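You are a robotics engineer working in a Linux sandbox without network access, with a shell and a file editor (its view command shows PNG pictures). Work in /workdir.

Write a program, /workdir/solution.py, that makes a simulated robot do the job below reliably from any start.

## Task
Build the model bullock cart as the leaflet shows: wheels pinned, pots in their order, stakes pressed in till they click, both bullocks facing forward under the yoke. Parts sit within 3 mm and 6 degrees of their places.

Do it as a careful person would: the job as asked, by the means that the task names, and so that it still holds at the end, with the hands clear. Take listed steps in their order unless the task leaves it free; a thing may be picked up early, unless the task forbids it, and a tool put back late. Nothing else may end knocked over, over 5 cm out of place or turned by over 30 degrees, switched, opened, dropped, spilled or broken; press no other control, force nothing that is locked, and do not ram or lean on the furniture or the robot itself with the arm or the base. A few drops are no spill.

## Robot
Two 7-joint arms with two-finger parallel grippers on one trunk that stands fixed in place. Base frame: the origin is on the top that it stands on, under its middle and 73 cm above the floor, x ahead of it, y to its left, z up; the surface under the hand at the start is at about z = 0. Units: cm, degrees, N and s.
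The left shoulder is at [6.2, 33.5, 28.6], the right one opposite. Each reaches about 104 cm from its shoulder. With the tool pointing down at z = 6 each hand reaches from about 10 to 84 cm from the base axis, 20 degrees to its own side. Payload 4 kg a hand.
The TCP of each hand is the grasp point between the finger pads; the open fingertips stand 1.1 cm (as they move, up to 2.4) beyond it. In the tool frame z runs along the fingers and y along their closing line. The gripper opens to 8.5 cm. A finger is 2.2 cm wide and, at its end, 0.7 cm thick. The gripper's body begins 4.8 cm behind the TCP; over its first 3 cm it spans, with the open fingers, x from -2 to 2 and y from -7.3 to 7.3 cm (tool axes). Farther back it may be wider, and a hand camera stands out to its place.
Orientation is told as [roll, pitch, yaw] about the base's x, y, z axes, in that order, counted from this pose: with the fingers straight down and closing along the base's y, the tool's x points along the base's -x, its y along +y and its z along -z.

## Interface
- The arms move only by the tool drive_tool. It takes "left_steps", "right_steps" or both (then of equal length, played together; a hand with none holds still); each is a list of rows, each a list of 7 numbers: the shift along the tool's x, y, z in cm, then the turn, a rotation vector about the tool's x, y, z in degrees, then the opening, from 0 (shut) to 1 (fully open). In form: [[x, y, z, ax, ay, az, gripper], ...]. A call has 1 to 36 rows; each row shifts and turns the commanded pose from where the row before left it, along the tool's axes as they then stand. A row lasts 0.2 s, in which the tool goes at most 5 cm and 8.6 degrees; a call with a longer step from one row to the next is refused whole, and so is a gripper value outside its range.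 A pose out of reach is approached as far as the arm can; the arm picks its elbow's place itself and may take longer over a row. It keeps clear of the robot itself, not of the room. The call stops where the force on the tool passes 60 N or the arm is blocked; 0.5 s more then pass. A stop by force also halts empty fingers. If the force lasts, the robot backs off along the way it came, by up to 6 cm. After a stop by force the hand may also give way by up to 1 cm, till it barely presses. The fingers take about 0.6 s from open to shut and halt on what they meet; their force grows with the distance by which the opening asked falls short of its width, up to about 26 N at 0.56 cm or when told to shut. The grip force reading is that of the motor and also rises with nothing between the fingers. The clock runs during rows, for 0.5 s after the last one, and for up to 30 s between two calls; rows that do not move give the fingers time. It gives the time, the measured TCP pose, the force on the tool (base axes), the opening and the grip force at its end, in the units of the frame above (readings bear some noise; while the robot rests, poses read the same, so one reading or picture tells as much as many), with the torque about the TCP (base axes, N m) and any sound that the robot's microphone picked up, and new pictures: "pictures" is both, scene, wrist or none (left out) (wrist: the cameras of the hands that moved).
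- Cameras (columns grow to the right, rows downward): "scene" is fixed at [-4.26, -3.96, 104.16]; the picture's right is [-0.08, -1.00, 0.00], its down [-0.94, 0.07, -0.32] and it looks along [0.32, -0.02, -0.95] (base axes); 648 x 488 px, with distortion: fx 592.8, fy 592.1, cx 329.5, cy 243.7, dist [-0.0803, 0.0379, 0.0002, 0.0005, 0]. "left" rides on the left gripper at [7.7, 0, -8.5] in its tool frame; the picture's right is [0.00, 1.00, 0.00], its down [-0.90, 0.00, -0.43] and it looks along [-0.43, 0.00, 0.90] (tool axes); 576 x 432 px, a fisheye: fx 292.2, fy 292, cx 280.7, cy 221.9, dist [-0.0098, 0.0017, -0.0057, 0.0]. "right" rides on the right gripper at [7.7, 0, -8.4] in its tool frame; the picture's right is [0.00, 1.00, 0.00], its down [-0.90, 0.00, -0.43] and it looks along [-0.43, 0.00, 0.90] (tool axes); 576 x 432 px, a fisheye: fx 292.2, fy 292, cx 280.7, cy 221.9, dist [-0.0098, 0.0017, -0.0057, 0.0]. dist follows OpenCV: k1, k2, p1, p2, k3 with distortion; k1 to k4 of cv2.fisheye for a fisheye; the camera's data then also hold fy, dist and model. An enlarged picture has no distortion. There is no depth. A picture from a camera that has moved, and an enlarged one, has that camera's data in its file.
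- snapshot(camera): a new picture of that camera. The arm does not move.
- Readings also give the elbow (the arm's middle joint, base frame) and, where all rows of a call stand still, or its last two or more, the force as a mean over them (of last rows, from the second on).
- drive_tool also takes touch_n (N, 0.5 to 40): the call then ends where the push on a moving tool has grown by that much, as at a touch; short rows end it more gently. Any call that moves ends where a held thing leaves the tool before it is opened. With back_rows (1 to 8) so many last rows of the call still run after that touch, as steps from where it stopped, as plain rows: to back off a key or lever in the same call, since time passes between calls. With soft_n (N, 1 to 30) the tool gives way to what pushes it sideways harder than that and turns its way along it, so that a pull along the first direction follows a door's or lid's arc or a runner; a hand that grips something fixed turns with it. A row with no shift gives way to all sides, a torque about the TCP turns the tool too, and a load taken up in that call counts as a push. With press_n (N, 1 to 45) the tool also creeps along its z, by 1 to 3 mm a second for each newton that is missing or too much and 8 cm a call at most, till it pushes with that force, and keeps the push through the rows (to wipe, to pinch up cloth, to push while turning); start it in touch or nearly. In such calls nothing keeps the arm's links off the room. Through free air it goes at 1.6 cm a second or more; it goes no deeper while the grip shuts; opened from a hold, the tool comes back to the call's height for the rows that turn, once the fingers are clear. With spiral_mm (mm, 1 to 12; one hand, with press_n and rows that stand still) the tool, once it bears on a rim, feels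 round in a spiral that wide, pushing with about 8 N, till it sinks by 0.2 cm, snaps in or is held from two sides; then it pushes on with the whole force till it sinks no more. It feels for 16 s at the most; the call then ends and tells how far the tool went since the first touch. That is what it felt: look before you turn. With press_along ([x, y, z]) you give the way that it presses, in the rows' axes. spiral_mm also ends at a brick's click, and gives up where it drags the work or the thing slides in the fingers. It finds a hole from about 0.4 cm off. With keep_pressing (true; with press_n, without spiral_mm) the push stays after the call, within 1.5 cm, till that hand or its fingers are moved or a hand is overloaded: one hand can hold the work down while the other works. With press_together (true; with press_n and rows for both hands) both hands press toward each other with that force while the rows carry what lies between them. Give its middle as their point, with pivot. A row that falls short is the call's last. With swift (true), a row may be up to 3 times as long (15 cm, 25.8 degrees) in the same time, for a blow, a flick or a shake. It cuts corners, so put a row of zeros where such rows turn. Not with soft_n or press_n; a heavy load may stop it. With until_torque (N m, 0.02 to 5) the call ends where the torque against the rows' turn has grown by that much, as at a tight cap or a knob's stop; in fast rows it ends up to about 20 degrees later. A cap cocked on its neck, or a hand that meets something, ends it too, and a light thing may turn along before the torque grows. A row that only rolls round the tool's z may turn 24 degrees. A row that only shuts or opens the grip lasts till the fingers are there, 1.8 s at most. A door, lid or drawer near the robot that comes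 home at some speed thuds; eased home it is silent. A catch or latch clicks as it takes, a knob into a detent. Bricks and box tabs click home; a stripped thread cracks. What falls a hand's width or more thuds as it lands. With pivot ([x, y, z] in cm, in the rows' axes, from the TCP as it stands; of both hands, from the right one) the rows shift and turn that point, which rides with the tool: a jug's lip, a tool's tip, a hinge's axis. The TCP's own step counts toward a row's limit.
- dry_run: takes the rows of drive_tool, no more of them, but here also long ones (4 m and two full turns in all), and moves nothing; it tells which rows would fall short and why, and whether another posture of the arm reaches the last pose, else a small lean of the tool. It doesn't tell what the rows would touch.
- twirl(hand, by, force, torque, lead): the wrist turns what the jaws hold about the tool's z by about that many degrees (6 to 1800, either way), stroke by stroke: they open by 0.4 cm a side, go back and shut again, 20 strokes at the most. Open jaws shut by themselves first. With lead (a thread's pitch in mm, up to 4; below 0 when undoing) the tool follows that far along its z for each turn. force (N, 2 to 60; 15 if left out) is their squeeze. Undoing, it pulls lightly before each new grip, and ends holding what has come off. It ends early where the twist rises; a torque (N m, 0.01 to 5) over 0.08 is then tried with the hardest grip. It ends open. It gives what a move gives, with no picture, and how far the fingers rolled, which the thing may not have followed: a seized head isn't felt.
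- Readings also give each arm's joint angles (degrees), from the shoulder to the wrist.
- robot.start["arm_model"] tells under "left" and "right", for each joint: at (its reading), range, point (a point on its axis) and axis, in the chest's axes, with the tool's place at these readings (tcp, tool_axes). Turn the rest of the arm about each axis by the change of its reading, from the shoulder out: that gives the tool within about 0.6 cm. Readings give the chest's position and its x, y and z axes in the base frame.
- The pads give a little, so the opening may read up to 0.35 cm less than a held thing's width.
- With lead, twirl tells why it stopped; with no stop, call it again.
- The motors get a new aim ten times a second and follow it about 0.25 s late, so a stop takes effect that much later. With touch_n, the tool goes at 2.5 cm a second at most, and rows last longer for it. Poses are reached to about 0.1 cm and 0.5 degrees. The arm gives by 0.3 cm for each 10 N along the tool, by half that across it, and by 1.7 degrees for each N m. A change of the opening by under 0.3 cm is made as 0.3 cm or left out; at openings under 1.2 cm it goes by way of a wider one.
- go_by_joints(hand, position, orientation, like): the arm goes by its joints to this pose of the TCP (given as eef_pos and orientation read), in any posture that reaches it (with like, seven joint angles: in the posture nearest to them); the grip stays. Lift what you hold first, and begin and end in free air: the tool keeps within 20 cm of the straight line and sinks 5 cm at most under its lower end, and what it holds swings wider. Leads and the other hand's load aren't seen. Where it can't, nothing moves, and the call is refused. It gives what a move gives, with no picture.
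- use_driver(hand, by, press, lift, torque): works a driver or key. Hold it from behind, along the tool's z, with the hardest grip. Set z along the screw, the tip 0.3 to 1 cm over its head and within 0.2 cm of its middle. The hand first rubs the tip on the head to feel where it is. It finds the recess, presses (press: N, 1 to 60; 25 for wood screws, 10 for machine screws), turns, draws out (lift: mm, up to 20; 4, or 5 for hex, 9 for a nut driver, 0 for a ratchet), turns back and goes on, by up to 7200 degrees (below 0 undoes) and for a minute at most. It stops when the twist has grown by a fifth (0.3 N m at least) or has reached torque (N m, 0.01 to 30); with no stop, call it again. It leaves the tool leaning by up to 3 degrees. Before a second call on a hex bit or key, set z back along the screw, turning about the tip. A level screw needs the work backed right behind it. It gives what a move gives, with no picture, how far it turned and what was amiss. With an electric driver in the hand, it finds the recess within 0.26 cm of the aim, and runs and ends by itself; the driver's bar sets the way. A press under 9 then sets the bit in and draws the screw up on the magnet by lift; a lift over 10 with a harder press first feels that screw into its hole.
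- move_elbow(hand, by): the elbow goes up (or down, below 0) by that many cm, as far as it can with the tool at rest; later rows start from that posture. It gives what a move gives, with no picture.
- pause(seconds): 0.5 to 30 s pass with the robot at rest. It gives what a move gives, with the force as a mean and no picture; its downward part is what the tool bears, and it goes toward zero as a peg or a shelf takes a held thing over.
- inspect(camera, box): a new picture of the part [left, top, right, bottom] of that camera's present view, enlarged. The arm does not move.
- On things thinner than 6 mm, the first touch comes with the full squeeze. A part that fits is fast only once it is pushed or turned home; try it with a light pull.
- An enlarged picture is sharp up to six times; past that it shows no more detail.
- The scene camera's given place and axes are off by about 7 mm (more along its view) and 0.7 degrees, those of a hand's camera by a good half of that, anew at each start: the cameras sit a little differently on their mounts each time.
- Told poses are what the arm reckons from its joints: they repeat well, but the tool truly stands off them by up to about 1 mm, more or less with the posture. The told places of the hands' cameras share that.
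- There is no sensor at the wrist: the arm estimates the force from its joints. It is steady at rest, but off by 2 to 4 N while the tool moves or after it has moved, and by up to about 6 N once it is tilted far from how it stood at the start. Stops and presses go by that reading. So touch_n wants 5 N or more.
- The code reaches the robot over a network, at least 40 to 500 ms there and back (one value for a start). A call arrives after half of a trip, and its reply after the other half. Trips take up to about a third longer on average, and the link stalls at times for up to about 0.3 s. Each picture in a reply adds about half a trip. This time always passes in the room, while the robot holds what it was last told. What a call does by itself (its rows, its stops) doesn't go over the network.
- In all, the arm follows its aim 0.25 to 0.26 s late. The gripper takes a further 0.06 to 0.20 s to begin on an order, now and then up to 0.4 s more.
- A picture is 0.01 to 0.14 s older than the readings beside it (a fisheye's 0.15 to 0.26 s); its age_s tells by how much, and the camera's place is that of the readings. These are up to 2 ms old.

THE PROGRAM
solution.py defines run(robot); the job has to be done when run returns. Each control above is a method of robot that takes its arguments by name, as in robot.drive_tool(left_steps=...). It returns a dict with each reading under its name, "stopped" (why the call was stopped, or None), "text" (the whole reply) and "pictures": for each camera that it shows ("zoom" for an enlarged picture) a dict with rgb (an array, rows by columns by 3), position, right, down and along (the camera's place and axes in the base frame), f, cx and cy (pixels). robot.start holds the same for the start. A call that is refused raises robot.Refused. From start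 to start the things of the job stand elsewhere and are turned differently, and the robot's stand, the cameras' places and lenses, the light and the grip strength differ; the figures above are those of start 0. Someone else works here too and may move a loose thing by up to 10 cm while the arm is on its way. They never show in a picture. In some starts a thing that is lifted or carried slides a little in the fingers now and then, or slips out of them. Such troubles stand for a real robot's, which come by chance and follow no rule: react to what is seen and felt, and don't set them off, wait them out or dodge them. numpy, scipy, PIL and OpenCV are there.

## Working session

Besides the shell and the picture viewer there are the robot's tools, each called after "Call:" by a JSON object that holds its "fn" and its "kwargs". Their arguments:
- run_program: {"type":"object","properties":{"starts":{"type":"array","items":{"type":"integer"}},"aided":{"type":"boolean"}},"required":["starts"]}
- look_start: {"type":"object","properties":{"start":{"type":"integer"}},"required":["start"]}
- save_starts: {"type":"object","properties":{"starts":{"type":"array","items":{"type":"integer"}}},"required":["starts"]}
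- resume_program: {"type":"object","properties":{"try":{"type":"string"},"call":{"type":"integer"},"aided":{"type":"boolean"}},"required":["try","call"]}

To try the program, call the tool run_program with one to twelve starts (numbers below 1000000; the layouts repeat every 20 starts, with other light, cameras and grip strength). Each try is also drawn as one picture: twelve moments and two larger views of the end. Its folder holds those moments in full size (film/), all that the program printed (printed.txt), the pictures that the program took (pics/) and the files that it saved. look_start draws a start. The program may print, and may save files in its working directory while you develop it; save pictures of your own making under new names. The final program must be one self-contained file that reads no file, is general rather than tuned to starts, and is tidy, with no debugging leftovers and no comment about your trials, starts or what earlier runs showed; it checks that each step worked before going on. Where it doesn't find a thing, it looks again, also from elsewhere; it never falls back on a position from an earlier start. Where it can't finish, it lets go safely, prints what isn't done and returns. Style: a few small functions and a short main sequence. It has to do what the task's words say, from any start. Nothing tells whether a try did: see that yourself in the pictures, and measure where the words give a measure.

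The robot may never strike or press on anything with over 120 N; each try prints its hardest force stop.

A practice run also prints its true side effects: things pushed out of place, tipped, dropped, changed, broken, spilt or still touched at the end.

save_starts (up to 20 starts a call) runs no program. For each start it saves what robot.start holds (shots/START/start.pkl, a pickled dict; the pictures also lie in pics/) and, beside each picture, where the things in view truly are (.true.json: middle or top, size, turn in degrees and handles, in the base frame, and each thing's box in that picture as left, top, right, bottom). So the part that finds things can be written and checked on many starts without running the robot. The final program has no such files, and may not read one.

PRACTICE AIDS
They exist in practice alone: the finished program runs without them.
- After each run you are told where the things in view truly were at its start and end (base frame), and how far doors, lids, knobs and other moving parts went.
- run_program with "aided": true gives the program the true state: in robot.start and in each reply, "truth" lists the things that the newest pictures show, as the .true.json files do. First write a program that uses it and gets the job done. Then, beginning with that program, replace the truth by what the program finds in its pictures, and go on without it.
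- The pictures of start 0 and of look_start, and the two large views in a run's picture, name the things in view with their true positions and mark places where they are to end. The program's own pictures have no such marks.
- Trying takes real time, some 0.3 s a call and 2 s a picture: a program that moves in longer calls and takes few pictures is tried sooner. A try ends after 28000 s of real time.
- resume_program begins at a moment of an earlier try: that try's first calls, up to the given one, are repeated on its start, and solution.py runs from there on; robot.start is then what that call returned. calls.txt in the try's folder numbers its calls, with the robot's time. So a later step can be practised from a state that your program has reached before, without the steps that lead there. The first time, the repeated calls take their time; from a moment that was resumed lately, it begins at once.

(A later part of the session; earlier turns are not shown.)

```bash
cd /workdir; ls; wc -l src/*; cat build.sh; cat dev/ed.py
```

```text
__pycache__
build.sh
dev
pics
runs
shots
solution.py
src
start0
v
   72 src/a_head.py
  156 src/b_shape.py
  119 src/c_parts.py
  116 src/d_kinds.py
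  164 src/e_view.py
  132 src/f_find.py
  163 src/g_arm.py
  214 src/h_plan.py
  218 src/i_site.py
  347 src/j_work.py
 1701 total
#!/bin/bash
cd /workdir; cat src/[a-z]_*.py "$@" > solution.py; python3 -m py_compile solution.py && wc -l solution.py
def path(f): return '/workdir/'+(f if '/' in f else 'src/'+f+'.py')
def sub(f,a,b):
    f=path(f); s=open(f).read(); assert s.count(a)==1,(f,a,s.count(a)); open(f,'w').write(s.replace(a,b))
def between(f,a,b,new):
    f=path(f); s=open(f).read(); i=s.index(a); j=s.index(b,i+1) if b else len(s); open(f,'w').write(s[:i]+new+s[j:])
```

```bash
cd /workdir; cat src/j_work.py
```

```text
# ---------------------------------------------------------------- the work

@dataclass(eq=False)
class Seat:
    """A part's place, in the cart's frame."""
    kind: Kind
    pose: np.ndarray


def seats_for(pot_order):
    """All places, in the order of the leaflet's steps."""
    return ([Seat(WHEEL, shift(0, side * WHEEL_Y, AXLE_Z) @ turn(X, -90 * side)) for side in SIDES]
            + [Seat(PIN, shift(0, side * PIN_Y, AXLE_Z + 0.6)) for side in SIDES]
            + [Seat(POTS[paint], shift(x, 0, DECK_Z - 0.8)) for paint, x in zip(pot_order, WELL_XS)]
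            + [Seat(STAKE, shift(x, side * STAKE_Y, DECK_Z)) for side in SIDES for x in STAKE_XS]
            + [Seat(RAIL, shift(0, side * STAKE_Y, DECK_Z + 3.3)) for side in SIDES]
            + [Seat(BULLOCK, shift(BULLOCK_X, side * BULLOCK_Y, BOARD_Z)) for side in SIDES]
            + [Seat(YOKE, shift(YOKE_X, 0, POLE_Z) @ turn(Z, 90))])


def draw_out(site, thing):
    """Draws a fallen part toward open ground under a fingertip, rather lengthwise than so that it rolls."""
    points, blocks = placed(thing.pose, thing.kind.shape.points), site.blocks()
    top = points[points[:, 2] > points[:, 2].max() - 0.1].mean(0)
    walls = [block for block in blocks if block.corners[:, 2].max() > points[:, 2].mean()]
    pull = max((placed(spin, 3 * X) for spin in SPINS), key=lambda way: abs(way @ thing.pose[:3, 2]) / 2
               + sum(clearance(points + share * way, 2, walls) for share in (0.3, 0.6, 1)))
    tools = [shift(*top + share * pull) @ spin @ turn(Y, lean) @ downward(0, 0, fingertip_z(0))
             for share in (0, 0.15) for spin in SPINS for lean in (0, 20)]
    hand, tool = site.pick(site.hands, tools, lambda at: [(shift(*way) @ at, 0, NOTHING) for way in (0 * Z, pull, 2 * Z)])
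    hand.open_to(0)
    site.go(hand, shift(z=1) @ tool)
    hand.move(shift(z=-0.5) @ tool, stride=0.25, touch_n=6)
    hand.move(shift(z=-0.15) @ hand.pose, shift(*pull - 0.15 * Z) @ hand.pose, stride=0.3, touch_n=20)
    hand.move(shift(z=2) @ hand.pose, stride=0.5)


def choose(site, seat):
    """Which part to take for a seat, and in what way. A stray part comes first, then the farthest one."""
    things = sorted((thing for thing in site.loose if thing.kind is seat.kind), key=lambda thing: -thing.pose[0, 3])
    if len(things) + sum(done.kind is seat.kind for done in site.built) < KIT[seat.kind]:
        site.loose.append(site.seek(seat.kind, site.lost_at))
        things.append(site.loose[-1])
    best, chosen = Way(), None
    for stray in (True, False):
        for (planner, enough), thing in itertools.product(((direct_way, 1.2), (rescue_way, 3.5)), things):
            if thing.stray == stray and best.price > enough:
                way = planner(site.hands, thing, site.home(seat), site.blocks(thing))
                if way.price < best.price:
                    best, chosen = way, thing
        if chosen:
            return chosen, best
    site.loose.remove(things[-1])
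    if not things[-1].extra.blocks and things[-1].stray:
        draw_out(site, things[-1])
    raise Trouble(f"there was no way to take the {seat.kind.name}")


def close_in(hand, goal, grip, name):
    """Brings the open jaws around a thing, feeling for anything in their way."""
    hand.move(grip.backed(goal, 2))
    if hand.move(goal, stride=0.5, touch_n=9):
        if np.linalg.norm(hand.pose[:3, 3] - goal[:3, 3]) > 0.4:
            raise Trouble(f"the fingers met something beside the {name}")
        hand.move(grip.backed(hand.pose, 0.3))


def shut_on(hand, thing, grip):
    """Shuts the jaws, which draw the thing onto their middle, and notes where it then sits between them."""
    hand.open_to(0)
    if abs(hand.width - grip.width) > min(0.4, grip.width / 2):
        hand.open_to(grip.width + PLAY)
        raise Trouble(f"the jaws did not shut on the {thing.kind.name}")
    off_centre = step_between(inverse(grip.pose), inverse(hand.pose) @ thing.pose)
    hand.load, hand.span = Thing(thing.kind, nudged(inverse(grip.pose), off_centre * [1, 0, 1, 0, 1, 0])), grip.width


def grasp(hand, thing, grip, blocks, leeway):
    """From a little way off: looks at the thing, closes in, sees that it is still there and takes it."""
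    mark, thing = refit([hand.look()], thing, blocks, leeway)
    if mark > STILL_THERE:
        close_in(hand, thing.pose @ grip.pose, grip, thing.kind.name)
        mark, seen = refit([hand.look()], thing, blocks, leeway)
        if mark > STILL_THERE and np.linalg.norm(step_between(thing.pose, seen.pose)[:3]) < 0.5:
            return shut_on(hand, thing, grip)
    raise Trouble(f"the {thing.kind.name} is not where it was")


def check_load(site, hand, margin=1.3):
    """Fits the held thing to an enlarged picture. It counts as slid or turned if it then fits better by the margin."""
    load, to_tool = hand.load, inverse(hand.pose)
    view = hand.look(placed(hand.held.pose, load.kind.shape.corners()))
    views = [View(view.picture, np.eye(4), hand.mount, view.width, view.tint)]
    blocks = [block.at(to_tool) for block in site.cart.blocks]
    mark, hand.load = fit(views, load, blocks, UNMOVED, 0.15)
    for slide in (0, 0.3, 0.6):
        guess = replace(load, pose=shift(*(-slide * view.tool[2, :3] * [1, 0, 1])) @ load.pose)
        better, slid = fit(views, guess, blocks, SLID, 0.3)
        if better > margin * mark:
            mark, hand.load = better / margin, slid


def grip_of(hand):
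    return Grip(inverse(hand.load.pose), hand.span)


def pass_over(site, giver, seat):
    """Hands the held part to the other hand, which takes it so that it can go into its seat. Returns that hand."""
    taker = site.other(giver)
    way, place = handover(giver, taker, seat.kind, grip_of(giver), site.home(seat), site.blocks())
    if place is None:
        raise Trouble(f"the {seat.kind.name} cannot be handed over")
    site.go(giver, place @ grip_of(giver).pose)
    check_load(site, giver)
    site.busy, taker.opening = None, way.grip.width + PLAY
    site.go(taker, way.grip.backed(giver.held.pose @ way.grip.pose, 5))
    grasp(taker, giver.held, way.grip, hand_blocks(giver.pose, giver.width), OFFERED)
    giver.load = None
    giver.open_to(giver.span + RELEASE)
    giver.move(giver.pose @ shift(z=-6), stride=1.0)
    site.busy = giver
    site.park(giver)
    check_load(site, taker)
    return taker


def fetch(site, seat):
    """Picks up a part for the seat. Returns the hand that holds it, ready to go in."""
    thing, way = choose(site, seat)
    hand, grip = way.hand, way.grip
    hand.opening = grip.width + PLAY
    site.go(hand, grip.backed(thing.pose @ grip.pose, 5))
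    site.loose.remove(thing)
    grasp(hand, thing, grip, site.blocks(), AT_REST)
    if site.gap(seat, thing) < np.inf:
        hand.move(shift(*site.home(seat)[:3, 2] * (seat.kind.entry + 0.5 - site.gap(seat, thing))) @ hand.pose, stride=0.5)
    hand.move(grip.backed(hand.pose, 4), stride=1.0)
    check_load(site, hand)
    if grip.slant or setting(hand, seat.kind, site.home(seat), grip_of(hand), site.blocks()).price == np.inf:
        return pass_over(site, hand, seat)
    return hand


def insert(site, hand, seat):
    """Carries the held part to its seat and slides it in; where it meets the rim, it tries a little aside.
    A wheel is made to bear down on its axle: one that lifts the light cart pushes it along."""
    kind, sag = seat.kind, shift(z=-0.15 * (seat.kind is WHEEL))
    twin = setting(hand, kind, site.home(seat), grip_of(hand), site.blocks()).grip.pose @ hand.load.pose

    def tool(gap, aside=np.eye(4)):
        return site.home(seat) @ aside @ shift(z=gap) @ twin @ inverse(hand.load.pose)

    def gap():
        return (inverse(site.home(seat)) @ hand.held.pose @ inverse(twin))[2, 3]

    def see_cart():
        return site.check_cart([hand.look()], hand.held.blocks)

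    def approach():
        site.hover(hand, shift(z=2) @ tool(kind.entry + 0.5))
        check_load(site, hand)
        if not see_cart():
            site.find_cart([hand])
            site.hover(hand, tool(kind.entry + 0.5))

    approach()
    for attempt in range(9):
        aside = turn(Z, 137 * attempt) @ shift(0.16 * (attempt > 2)) @ turn(Z, -137 * attempt)
        hand.move(tool(kind.entry + 0.5), stride=1.5)
        check_load(site, hand, 1.1 if attempt or kind is WHEEL else 1.3)
        if not see_cart():
            approach()
            hand.move(tool(kind.entry + 0.5), stride=1.5)
        hand.move(tool(kind.entry + 0.2, aside))
        hand.move(tool(kind.entry - 0.8 if kind is WHEEL else -0.1, aside), stride=0.25, touch_n=8)
        if kind is WHEEL:
            see_cart()
        if 0.15 < gap() < kind.entry - 0.4:
            hand.move(sag @ tool(gap(), aside), sag @ tool(-0.2, aside), stride=0.25, touch_n=12)
            see_cart()
        if gap() < min(0.25 + 0.15 * attempt, kind.entry - 0.4):
            return
    hand.move(tool(kind.entry + 0.5), stride=1.5)
    raise Trouble(f"the {kind.name} does not go in")


def seen_in(site, hand, seat, leeway=SEATED):
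    """The pose of a part that stands in its seat, by an enlarged picture."""
    if not site.check_cart([hand.look()], Thing(seat.kind, site.home(seat)).blocks):
        raise Trouble("the cart is not where it was")
    part = Thing(seat.kind, site.home(seat))
    mark, seen = refit([hand.look(placed(part.pose, seat.kind.shape.corners()))], part, site.blocks(), leeway)
    if mark < STILL_THERE:
        raise Trouble(f"the {seat.kind.name} is not seen in its place")
    return seen.pose


def let_go(site, hand, seat):
    """Opens the jaws, sees that the part sits right and draws back."""
    hand.load = None
    hand.open_to(hand.span + RELEASE)
    if np.linalg.norm(seen_in(site, hand, seat)[:3, 3] - site.home(seat)[:3, 3]) > 0.3:
        raise Trouble(f"the {seat.kind.name} does not sit right")
    hand.move(shift(z=5) @ hand.pose, stride=1.5)


def set_upright(site, seat, limit):
    """A linchpin topples across the axle till its shank meets the hole's wall: the less, the nearer it stood to
    the hole's middle. While it leans by more than the limit, the jaws stand it there anew."""
    head = PIN.pinches[0][1]
    base = site.home(seat) @ shift(z=0.1) @ turn(Z, -90 * np.sign(seat.pose[1, 3])) @ FINGERS_DOWN
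    tools = [base @ turn(Y, lean) @ shift(0.55, 0, -fingertip_z(head)) for lean in (0, -7, -15)]
    hand, tool = site.pick(site.hands, tools, lambda at: [(shift(z=z) @ at, head + PLAY, NOTHING) for z in (0, 3)])
    hand.opening, across, bias = head + PLAY, tool[:3, 1], 0.0
    site.go(hand, shift(z=2) @ tool)
    hand.move(tool)
    for _ in range(20):
        pin = seen_in(site, hand, seat, TOPPLED)
        lean = np.degrees(pin[:3, 2] @ across)
        if abs(lean) < limit:
            break
        bias -= 0.012 * np.sign(lean)
        middle = placed(pin, (0, 0, -1.2)) @ across + 0.082 * np.sign(lean) + bias
        for _ in range(8):
            if abs(middle - hand.pose[:3, 3] @ across) > 0.02:
                hand.move(tool @ shift(y=middle - tool[:3, 3] @ across))
        hand.open_to(head + 0.04)
        hand.open_to(head + PLAY)
    hand.move(shift(z=5) @ hand.pose, stride=1.5)


def press_home(site, seat):
    """Presses a stake down with a fingertip, in small steps that keep it over the stake, until it clicks."""
    top = site.home(seat) @ shift(z=4.6 + fingertip_z(0))
    tools = [top @ spin @ FINGERS_DOWN @ shift(y=0.25) for spin in SPINS]
    hand, tool = site.pick(site.hands, tools, lambda at: [(shift(z=z) @ at, 0, NOTHING) for z in (0, 3)])
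    hand.open_to(0)
    site.go(hand, shift(z=0.6) @ tool)
    hand.move(shift(z=-0.3) @ tool, stride=0.25, touch_n=8)

    def bear(depth):
        hand.move(shift(z=hand.pose[2, 3] - tool[2, 3] - depth) @ tool)

    while "snap" not in hand.heard and hand.push < 48 and hand.pose[2, 3] > tool[2, 3] - 0.5:
        bear(0.2)
    while hand.push > 12:
        bear(-0.3)
    hand.move(shift(z=5) @ tool, stride=1.5)
    if "snap" not in hand.heard:
        raise Trouble("the stake did not click")


def fill(site, seat):
    """Builds one part in, unless an earlier attempt has left it there, and sees that it holds."""
    there = [thing for thing in site.loose if site.gap(seat, thing) < 0.25]
    if there:
        site.loose.remove(there[0])
    else:
        hand = fetch(site, seat)
        insert(site, hand, seat)
        let_go(site, hand, seat)
    if seat.kind is PIN:
        set_upright(site, seat, 4.8)
    if seat.kind is STAKE and not any("snap" in hand.heard for hand in site.hands):
        press_home(site, seat)
    site.record(site.built + [seat])


def put_down(site, hand):
    """Lays the held thing down in the open, in the way that leaves the hand most upright."""
    kind, to_tool = hand.load.kind, inverse(hand.load.pose)
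    lie = min((pose @ twin for pose in (kind.stored, *kind.fallen) for twin in kind.twins),
              key=lambda pose: (pose @ to_tool)[2, 2])
    points = placed(lie, kind.shape.points)
    lie = shift(*-points[:, :2].mean(0), -points[:, 2].min()) @ lie
    tools = [shift(*spot) @ spin @ lie @ to_tool for spot in site.open_spots() for spin in SPINS[::6]]
    _, tool = site.pick([hand], tools, lambda at: [(shift(z=z) @ at, hand.span + PLAY, NOTHING) for z in (0.2, 3)])
    site.go(hand, shift(z=3) @ tool)
    hand.move(tool, stride=0.5, touch_n=7)
    hand.load, site.lost_at = None, tool[:3, 3]
    hand.open_to(hand.span + PLAY)


def free_hands(site):
    """Puts down what the hands hold, and draws them back from the work."""
    for hand in sorted(site.hands, key=lambda hand: hand.load is not None):
        if hand.load:
            put_down(site, hand)
        if hand is site.busy:
            hand.move(hand.pose @ shift(z=-5), stride=1.5)
            site.park(hand)


def look_over(site):
    """Checks the finished model. The clicks of the stakes may have shaken the linchpins."""
    for seat in site.built:
        if seat.kind is PIN:
            set_upright(site, seat, 5.7)
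    site.review()


def build(site, seats):
    """Fills the seats in order. After a mishap it frees the hands, looks the model over and tries again."""
    mishaps = Counter()
    while True:
        seat = next((seat for seat in seats if seat not in site.built), None)
        try:
            if site.unsure:
                free_hands(site)
                site.review(seat)
                site.unsure = False
            elif seat:
                fill(site, seat)
                for hand in site.hands:
                    hand.mishaps, hand.heard = [], ""
            else:
                look_over(site)
                if len(site.built) == len(seats):
                    return
                raise Trouble("a part has left its place")
        except Trouble as trouble:
            print(f"Trying again: {trouble}.")
            mishaps[seat] += 1
            if mishaps[seat] > 7:
                raise
            if site.busy and not site.unsure:
                site.busy.mishaps.append(site.busy.goal)
                site.lost_at = site.busy.pose[:3, 3]
            site.unsure = True


def run(robot):
    site, seats = Site(robot), []
    try:
        site.first_look()
        site.take_stock([view for hand in site.hands for view in site.calibrate(hand)])
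        seats = seats_for(site.read_leaflet())
        build(site, seats)
    except Trouble as trouble:
        left = ", ".join(seat.kind.name for seat in seats if seat not in site.built) or "all parts"
        print(f"Not finished: {trouble}. Not built in: {left}.")
    try:
        free_hands(site)
    except Trouble as trouble:
        print(f"The hands could not be cleared: {trouble}.")
```

```bash
cd /workdir; cat src/a_head.py src/f_find.py src/g_arm.py
```

```text
"""Builds the model bullock cart with two arms, guided by the hand cameras. Units: cm, degrees, N."""
import itertools
from collections import Counter
from dataclasses import dataclass, field, replace
from functools import cached_property, lru_cache

import cv2
import numpy as np
from scipy.ndimage import gaussian_filter1d, maximum_filter
from scipy.spatial import ConvexHull
from scipy.spatial.distance import cdist
from scipy.spatial.transform import Rotation

X, Y, Z = np.eye(3)


class Trouble(Exception):
    """A step did not work."""


class NoWay(Trouble):
    """A hand cannot get to where it should."""


# ---------------------------------------------------------------- poses (4 x 4 matrices)

def unit(v):
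    return v / np.maximum(np.linalg.norm(v, axis=-1, keepdims=True), 1e-9)


def frame(position=(0, 0, 0), axes=np.eye(3)):
    pose = np.eye(4)
    pose[:3, :3], pose[:3, 3] = axes, position
    return pose


def shift(x=0.0, y=0.0, z=0.0):
    return frame((x, y, z))


def turn(axis, degrees):
    return frame(axes=Rotation.from_rotvec(np.radians(degrees) * np.asarray(axis)).as_matrix())


def inverse(pose):
    return frame(-pose[:3, :3].T @ pose[:3, 3], pose[:3, :3].T)


def placed(pose, points):
    return np.asarray(points) @ pose[:3, :3].T + pose[:3, 3]


def nudged(pose, step):
    """The pose shifted by step[:3] and turned about its own origin by step[3:], along the outer axes."""
    return frame(pose[:3, 3] + step[:3], Rotation.from_rotvec(step[3:], degrees=True).as_matrix() @ pose[:3, :3])


def step_between(a, b):
    """The step that nudges pose a into pose b."""
    return np.r_[b[:3, 3] - a[:3, 3], Rotation.from_matrix(b[:3, :3] @ a[:3, :3].T).as_rotvec(degrees=True)]


def alike(a, b, distance):
    """Whether two poses lie within this distance and eight degrees of each other."""
    return np.linalg.norm(a[:3, 3] - b[:3, 3]) < distance and np.trace(a[:3, :3].T @ b[:3, :3]) > 2.98


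def angle_between(u, v):
    return np.degrees(np.arccos(np.clip(unit(u) @ unit(v), -1, 1)))


FINGERS_DOWN = turn(Y, 180)


# ---------------------------------------------------------------- finding things

CELL = 0.3
FLOOR_PLAN = np.stack(np.meshgrid(np.arange(2, 68, CELL), np.arange(-70, 58, CELL), indexing="ij"), -1)
SURE, FOUND, STILL_THERE = 0.5, 0.17, 0.1               # the least marks: for large things, for parts, for a second look
# Leeways: how far a fit may shift a thing along x, y, z and turn it about them.
AT_REST, TUMBLED = (0.5, 0.5, 0.003, 0.2, 0.2, 8), (0.7, 0.7, 0.7, 15, 15, 12)
ON_TABLE, SEATED, TOPPLED = (0.4, 0.4, 0.03, 0.15, 0.15, 2), (0.1, 0.1, 0.05, 3, 3, 3), (0.15, 0.15, 0.05, 15, 15, 3)
UNMOVED, SLID, OFFERED = (0.1, 0.02, 0.004, 0.3, 0.1, 0.3), (0.3, 0.02, 0.3, 0.7, 6, 0.7), (0.15, 0.15, 0.15, 2, 2, 2)


def hiders_for(view, blocks):
    return blocks + [block.at(view.tool) for block in gripper_shape(round(view.width, 1)).blocks]


def likeness(sights, poses):
    """How well a shape's paints fill its silhouette in its views, from 0 to 1."""
    if not sights[0][1].paints.any():
        return 1.0
    outlines = [Outline(view, shape, pose, hiders) for (view, shape, hiders), pose in zip(sights, poses)]
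    marks, weights = (np.concatenate(column) for column in zip(*(outline.contrast() for outline in outlines)))
    return marks @ weights / (weights.sum() + 0.25 * sum(outline.covered for outline in outlines) + 3)


def fit(views, thing, blocks, leeway=AT_REST, reach=0.4, credit=0.0):
    """Lays a thing's edges onto the views. Returns a mark from 0 to 1, and the thing where it fits.
    The credit is the likeness that it is granted even if its paint does not show."""
    sights = [(view, thing.shape, hiders_for(view, blocks)) for view in views]
    step, agreement = align(sights, lambda x: [(view.pose, nudged(thing.pose, x)) for view in views], leeway, reach)
    step[3:] -= thing.kind.round * thing.pose[:3, 2] * (thing.pose[:3, 2] @ step[3:])
    pose = nudged(thing.pose, step)
    return agreement ** 2 * max(likeness(sights, [pose] * len(views)), credit) ** 0.5, replace(thing, pose=pose)


def refit(views, thing, blocks, leeway):
    """The better of a near and a wide fit, for a thing that should be about where it was."""
    return max((fit(views, thing, blocks, leeway, reach, 0.2) for reach in (0.15, 0.35)), key=lambda pair: pair[0])


def overlaps(thing, blocks):
    return inside(thing.coat[:, :3], blocks).mean() > 0.25


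def apart_by(thing, other):
    """How far the outline of one thing strays from that of another."""
    points = thing.kind.shape.points
    return cdist(placed(thing.pose, points[::5]), placed(other.pose, points)).min(1).max()


class Survey:
    """The paints that several views show, gathered level by level over the table; known things are left out."""

    def __init__(self, views, known=()):
        self.views, self.masks = views, [np.ones(view.rgb.shape[:2], np.uint8) for view in views]
        for (view, mask), thing in itertools.product(zip(views, self.masks), known):
            outline = cv2.convexHull(np.int32(view.project(placed(thing.pose, thing.kind.shape.points))))
            cv2.polylines(cv2.fillConvexPoly(mask, outline, 0), [outline], True, 0, 5)
        self.pixels, self.layer = lru_cache(1)(self.pixels), lru_cache(80)(self.layer)

    def pixels(self, level):
        points = np.dstack([FLOOR_PLAN, np.full(FLOOR_PLAN.shape[:2], level * CELL)])
        return [np.float32(view.project(points)) for view in self.views]

    def layer(self, paint, level):
        painted, seen = (sum(sample(view.paints[k] * mask, pixels, cv2.BORDER_CONSTANT)
                             for view, mask, pixels in zip(self.views, self.masks, self.pixels(level))) for k in (paint, 0))
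        return cv2.GaussianBlur(painted / (seen + 0.5), (0, 0), 0.6)

    def hints(self, thing):
        """The likeliest places and headings for a thing that rests as this one does, each with a mark."""
        coat = thing.coat[np.argsort(thing.coat[:, 2])]
        middle = np.r_[(coat.min(0) + coat.max(0))[:2] / 2, 0]
        spread = np.linalg.norm(coat[:, :2] - middle[:2], axis=1).max()
        upright = thing.kind.round and abs(thing.pose[2, 2]) > 0.99
        headings = [0] if upright else np.linspace(0, 360, 2 * int(np.clip(6 * spread, 12, 60)), endpoint=False)
        (rows, columns), border = FLOOR_PLAN.shape[:2], int(spread / CELL) + 1
        padded = lru_cache(lambda paint, level: np.pad(self.layer(paint, level), border))
        layers = [padded(int(paint), round(z / CELL)) for z, paint in coat[:, 2:4]]
        marks = np.zeros((len(headings), rows, columns), np.float32)
        for total, heading in zip(marks, headings):
            cells = np.round(placed(turn(Z, heading), coat[:, :3] - middle)[:, :2] / CELL).astype(int) + border
            for layer, (i, j), weight in zip(layers, cells, coat[:, 4]):
                cv2.scaleAdd(layer[i:i + rows, j:j + columns], weight, total, total)
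        peaks = np.argwhere((marks > 0.2) & (marks == maximum_filter(marks, (5, 7, 7), mode="wrap")))
        return [(marks[h, i, j],
                 replace(thing, pose=shift(*FLOOR_PLAN[i, j]) @ turn(Z, headings[h]) @ shift(*-middle) @ thing.pose))
                for h, i, j in peaks[np.argsort(-marks[tuple(peaks.T)])[:60]]]

    def likeliest(self, rests, count, blocks):
        hints = sorted((hint for rest in rests for hint in self.hints(rest)), key=lambda hint: -hint[0])
        return list(itertools.islice((thing for _, thing in hints if not overlaps(thing, blocks)), count))

    def find(self, rest, count, blocks, least=FOUND):
        """Up to so many things that rest as this one does and stand clear of the blocks."""
        fits = [fit(self.views, hint, blocks) for hint in self.likeliest([rest], 6 * count + 2, blocks)]
        things = []
        for mark, thing in sorted(fits, key=lambda pair: -pair[0]):
            if mark > least and len(things) < count and not overlaps(thing, blocks):
                things.append(thing)
                blocks = blocks + thing.blocks
        return things

    def find_stray(self, kind, blocks):
        """The best fit of a thing that lies or leans on the blocks in any way, or None; and how many views agree."""
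        def plausible(mark, thing):
            points = placed(thing.pose, kind.shape.points)
            rests = points[:, 2].min() > -0.4 and clearance(points, 0.3, blocks) < 0
            return mark > FOUND and rests and not overlaps(thing, blocks)

        hints = self.likeliest(kind.rests(), 30, blocks)
        lying, leaning = ([pair for pair in (fit(self.views, hint, blocks, *freedom) for hint in hints) if plausible(*pair)]
                          for freedom in ((AT_REST, 0.4), (TUMBLED, 0.6)))
        fits = lying + [(mark / 1.3, thing) for mark, thing in leaning if all(apart_by(thing, flat) > 0.4 for _, flat in lying)]
        if not fits:
            return hints[0] if hints else None, 0
        thing = max(fits, key=lambda pair: pair[0])[1]
        return thing, sum(fit([view], thing, blocks, SEATED, 0.15)[0] > FOUND for view in self.views)


def read_pot_order(view, leaflet):
    """The pots' paints from rear to front in the leaflet's plan, where they show as discs in line with the pole."""
    step, pitch = 0.1, 18
    sheet = np.stack(np.meshgrid(np.arange(1.5, 10, step), np.arange(-20, 20, step), [0], indexing="ij"), -1)[:, :, 0]
    pixels = view.project(placed(leaflet.pose @ LEAFLET_SLOPE, sheet))
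    shown = {paint: cv2.GaussianBlur(sample(view.paints[PAINTS.index(paint)], pixels, cv2.BORDER_CONSTANT), (0, 0), blur)
             for paint, blur in (*((paint, 3) for paint in POTS), ("green", 1))}
    marks = {order: max(np.min([np.roll(shown[paint], way * pitch * k, 1) for k, paint in enumerate((*order, "green"))],
                               axis=0).max() for way in SIDES) for order in itertools.permutations(POTS)}
    best, second = sorted(marks, key=marks.get, reverse=True)[:2]
    return best if marks[best] > 0.15 + 2 * marks[second] else None


# ---------------------------------------------------------------- the arms

MOUNT = frame((7.7, 0, -8.45), np.array([[0, 1, 0], [-0.903, 0, -0.4296], [-0.4296, 0, 0.903]]).T)
FULL_WIDTH = 8.5


class Arm:
    """The chain of one arm's joints, to tell what it can reach and in what posture."""

    def __init__(self, start, side):
        model = start["arm_model"][side]
        self.chest = frame(start["chest position"], np.array(start["chest axes"]).T)
        self.at, self.points, self.axes = np.array(model["at"]), np.array(model["point"]), unit(np.array(model["axis"]))
        self.tool = frame(model["tcp"], Rotation.from_matrix(np.array(model["tool_axes"]).T).as_matrix())
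        self.low, self.high = np.array(model["range"]).T + np.array([[7, 7, 7, 18, 7, 7, 7], [-7, -7, -7, -4, -7, -7, -7]])
        self.shoulder = placed(self.chest, self.points[1])
        self.wrist_length = np.linalg.norm(self.points[5] - model["tcp"])

    def forward(self, angles):
        """The tool's pose, and how it moves for a degree of each joint."""
        pose, points, axes = self.chest, [], []
        turns = Rotation.from_rotvec(self.axes * (angles - self.at)[:, None], degrees=True).as_matrix()
        for point, axis, turned in zip(self.points, self.axes, turns):
            points.append(placed(pose, point))
            axes.append(pose[:3, :3] @ axis)
            pose = pose @ frame(point - turned @ point, turned)
        pose = pose @ self.tool
        return pose, np.vstack([np.radians(np.cross(axes, pose[:3, 3] - points)).T, np.transpose(axes)])

    def reach(self, tool):
        """The way from the shoulder to the wrist at this pose of the tool."""
        return tool[:3, 3] - self.wrist_length * tool[:3, 2] - self.shoulder

    def posture(self, goal):
        """Joint angles with the elbow up that reach the goal, or None."""
        reach = self.reach(goal)
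        if not 25.5 < np.linalg.norm(reach) < 72.5:
            return None
        heading = np.degrees(np.arctan2(reach[1], reach[0])) * np.sign(self.axes[0, 2])
        angles = np.array([heading, 20.0, 0, 110, 0, 50, 0])
        for count in range(60):
            pose, jacobian = self.forward(angles)
            error = step_between(pose, goal)
            if count > 8 and np.abs(error).max() < 0.1:
                return angles
            free = np.ones(7)
            for _ in range(2):
                solver = np.linalg.pinv(jacobian * free, 1e-3)
                settle = np.array([0, 0, -0.5 * angles[2], 0, 0, 0, 0]) * free * (count < 30)
                change = solver @ error + settle - solver @ (jacobian @ settle)
                free = 1.0 - (((angles <= self.low) & (change < 0)) | ((angles >= self.high) & (change > 0)))
            angles = angles + change * min(1, 25 / max(np.abs(change).max(), 1e-9))
            if count < 12:
                angles[6] = (angles[6] + 180) % 360 - 180
            angles = np.clip(angles, self.low, self.high) if count >= 12 else angles
            if count == 8 and ((angles < self.low) | (angles > self.high)).any():
                angles[6] = np.clip(angles[6], self.low[6], self.high[6])
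        return None


class Hand:
    """One arm with its gripper and camera. Both hands share the latest readings."""

    def __init__(self, robot, side, readings):
        self.robot, self.side, self.readings = robot, side, readings
        self.arm, self.sign = Arm(robot.start, side), 1 if side == "left" else -1
        self.mount, self.tint = MOUNT, np.ones(3)
        self.opening, self.heard = FULL_WIDTH, ""
        self.load, self.span = None, 0.0                # the held thing, placed in the tool's frame, and its width
        self.goal, self.mishaps = None, []              # where it was last sent, and where something went wrong
        self.border = 0.0                               # the y at which its own side of the table ends

    @property
    def pose(self):
        axes = Rotation.from_euler("xyz", self.readings[self.side + "_orientation"], degrees=True).as_matrix()
        return frame(self.readings[self.side + "_eef_pos"], axes) @ FINGERS_DOWN

    @property
    def width(self):
        return self.readings[self.side + "_width"]

    @property
    def angles(self):
        return np.array(self.readings[self.side + "_joint angles"])

    @property
    def push(self):
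        """How hard the tool bears down."""
        return self.readings[self.side + "_ft_force"][2]

    @property
    def held(self):
        return replace(self.load, pose=self.pose @ self.load.pose)

    @property
    def blocks(self):
        return hand_blocks(self.pose, self.width) + (self.held.blocks if self.load else [])

    def order(self, control, **arguments):
        """Calls a control and makes sure that a held thing is still there. Returns why it was stopped, if so."""
        try:
            reply = getattr(self.robot, control)(**arguments)
        except self.robot.Refused as refusal:
            raise Trouble(f"the {self.side} arm refused a move: {refusal}") from None
        self.readings.update(reply)
        self.heard += " ".join(line for line in reply["text"].splitlines() if line.startswith("heard"))
        if self.load and self.width < max(self.span - 0.5, self.span / 2):
            name = self.load.kind.name
            self.load, self.span = self.load if self.width > 0.2 else None, self.width
            raise Trouble(f"the {name} slipped from the {self.side} hand's grip")
        return reply["stopped"]

    def follow(self, poses, **options):
        """Drives through the poses, one a row. Returns whether a touch that was asked for ended it."""
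        rows = [[*map(float, step_between(np.eye(4), inverse(last) @ pose)), float(min(self.opening / FULL_WIDTH, 1))]
                for last, pose in zip([self.pose] + poses, poses)]
        for first in range(0, len(rows), 36):
            stopped = self.order("drive_tool", **{self.side + "_steps": rows[first:first + 36]}, **options)
            if stopped and not options:
                raise Trouble(f"the {self.side} hand was stopped: {stopped}")
            if stopped:
                return True
        return False

    def move(self, *goals, stride=3.0, **options):
        """Drives in straight lines through the goals, by stride cm a row at most."""
        poses = []
        for last, goal in zip((self.pose, *goals), goals):
            step = step_between(last, goal)
            count = int(max(np.linalg.norm(step[:3]) / stride, np.linalg.norm(step[3:]) / 7.5)) + 1
            poses += [nudged(last, step * (k + 1) / count) for k in range(count)]
        return self.follow(poses, **options)

    def swing(self, goal):
        """Goes to the goal by the joints, into the posture with the elbow up."""
        orientation = Rotation.from_matrix((goal @ FINGERS_DOWN)[:3, :3]).as_euler("xyz", degrees=True)
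        self.order("go_by_joints", hand=self.side, position=goal[:3, 3].tolist(), orientation=orientation.tolist(),
                   like=self.arm.posture(goal).tolist())

    def raise_elbow(self):
        """Brings the elbow back up between shoulder and wrist if it has drifted aside."""
        aside = unit(np.cross(self.arm.reach(self.pose), Z))
        if abs(aside @ (self.readings[self.side + "_elbow"] - self.arm.shoulder)) > 8:
            self.order("move_elbow", hand=self.side, by=30)

    def open_to(self, width):
        self.opening = width
        self.follow([self.pose])

    def look(self, points=None):
        """A picture from the hand's camera: all that it sees, or enlarged around the points."""
        if points is None:
            picture = self.robot.snapshot(camera=self.side)["pictures"][self.side]
        else:
            whole = View(self.robot.start["pictures"][self.side], self.pose, self.mount)
            pixels = whole.project(points)
            half = np.clip(np.ptp(pixels, axis=0).max() / 2 + 12, 48, 200)
            middle = np.clip((pixels.min(0) + pixels.max(0)) / 2, half, whole.size - half)
            part = np.r_[middle - half, middle + half].astype(int).tolist()
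            picture = self.robot.inspect(camera=self.side, box=part)["pictures"]["zoom"]
        return View(picture, self.pose, self.mount, self.width, self.tint)
```

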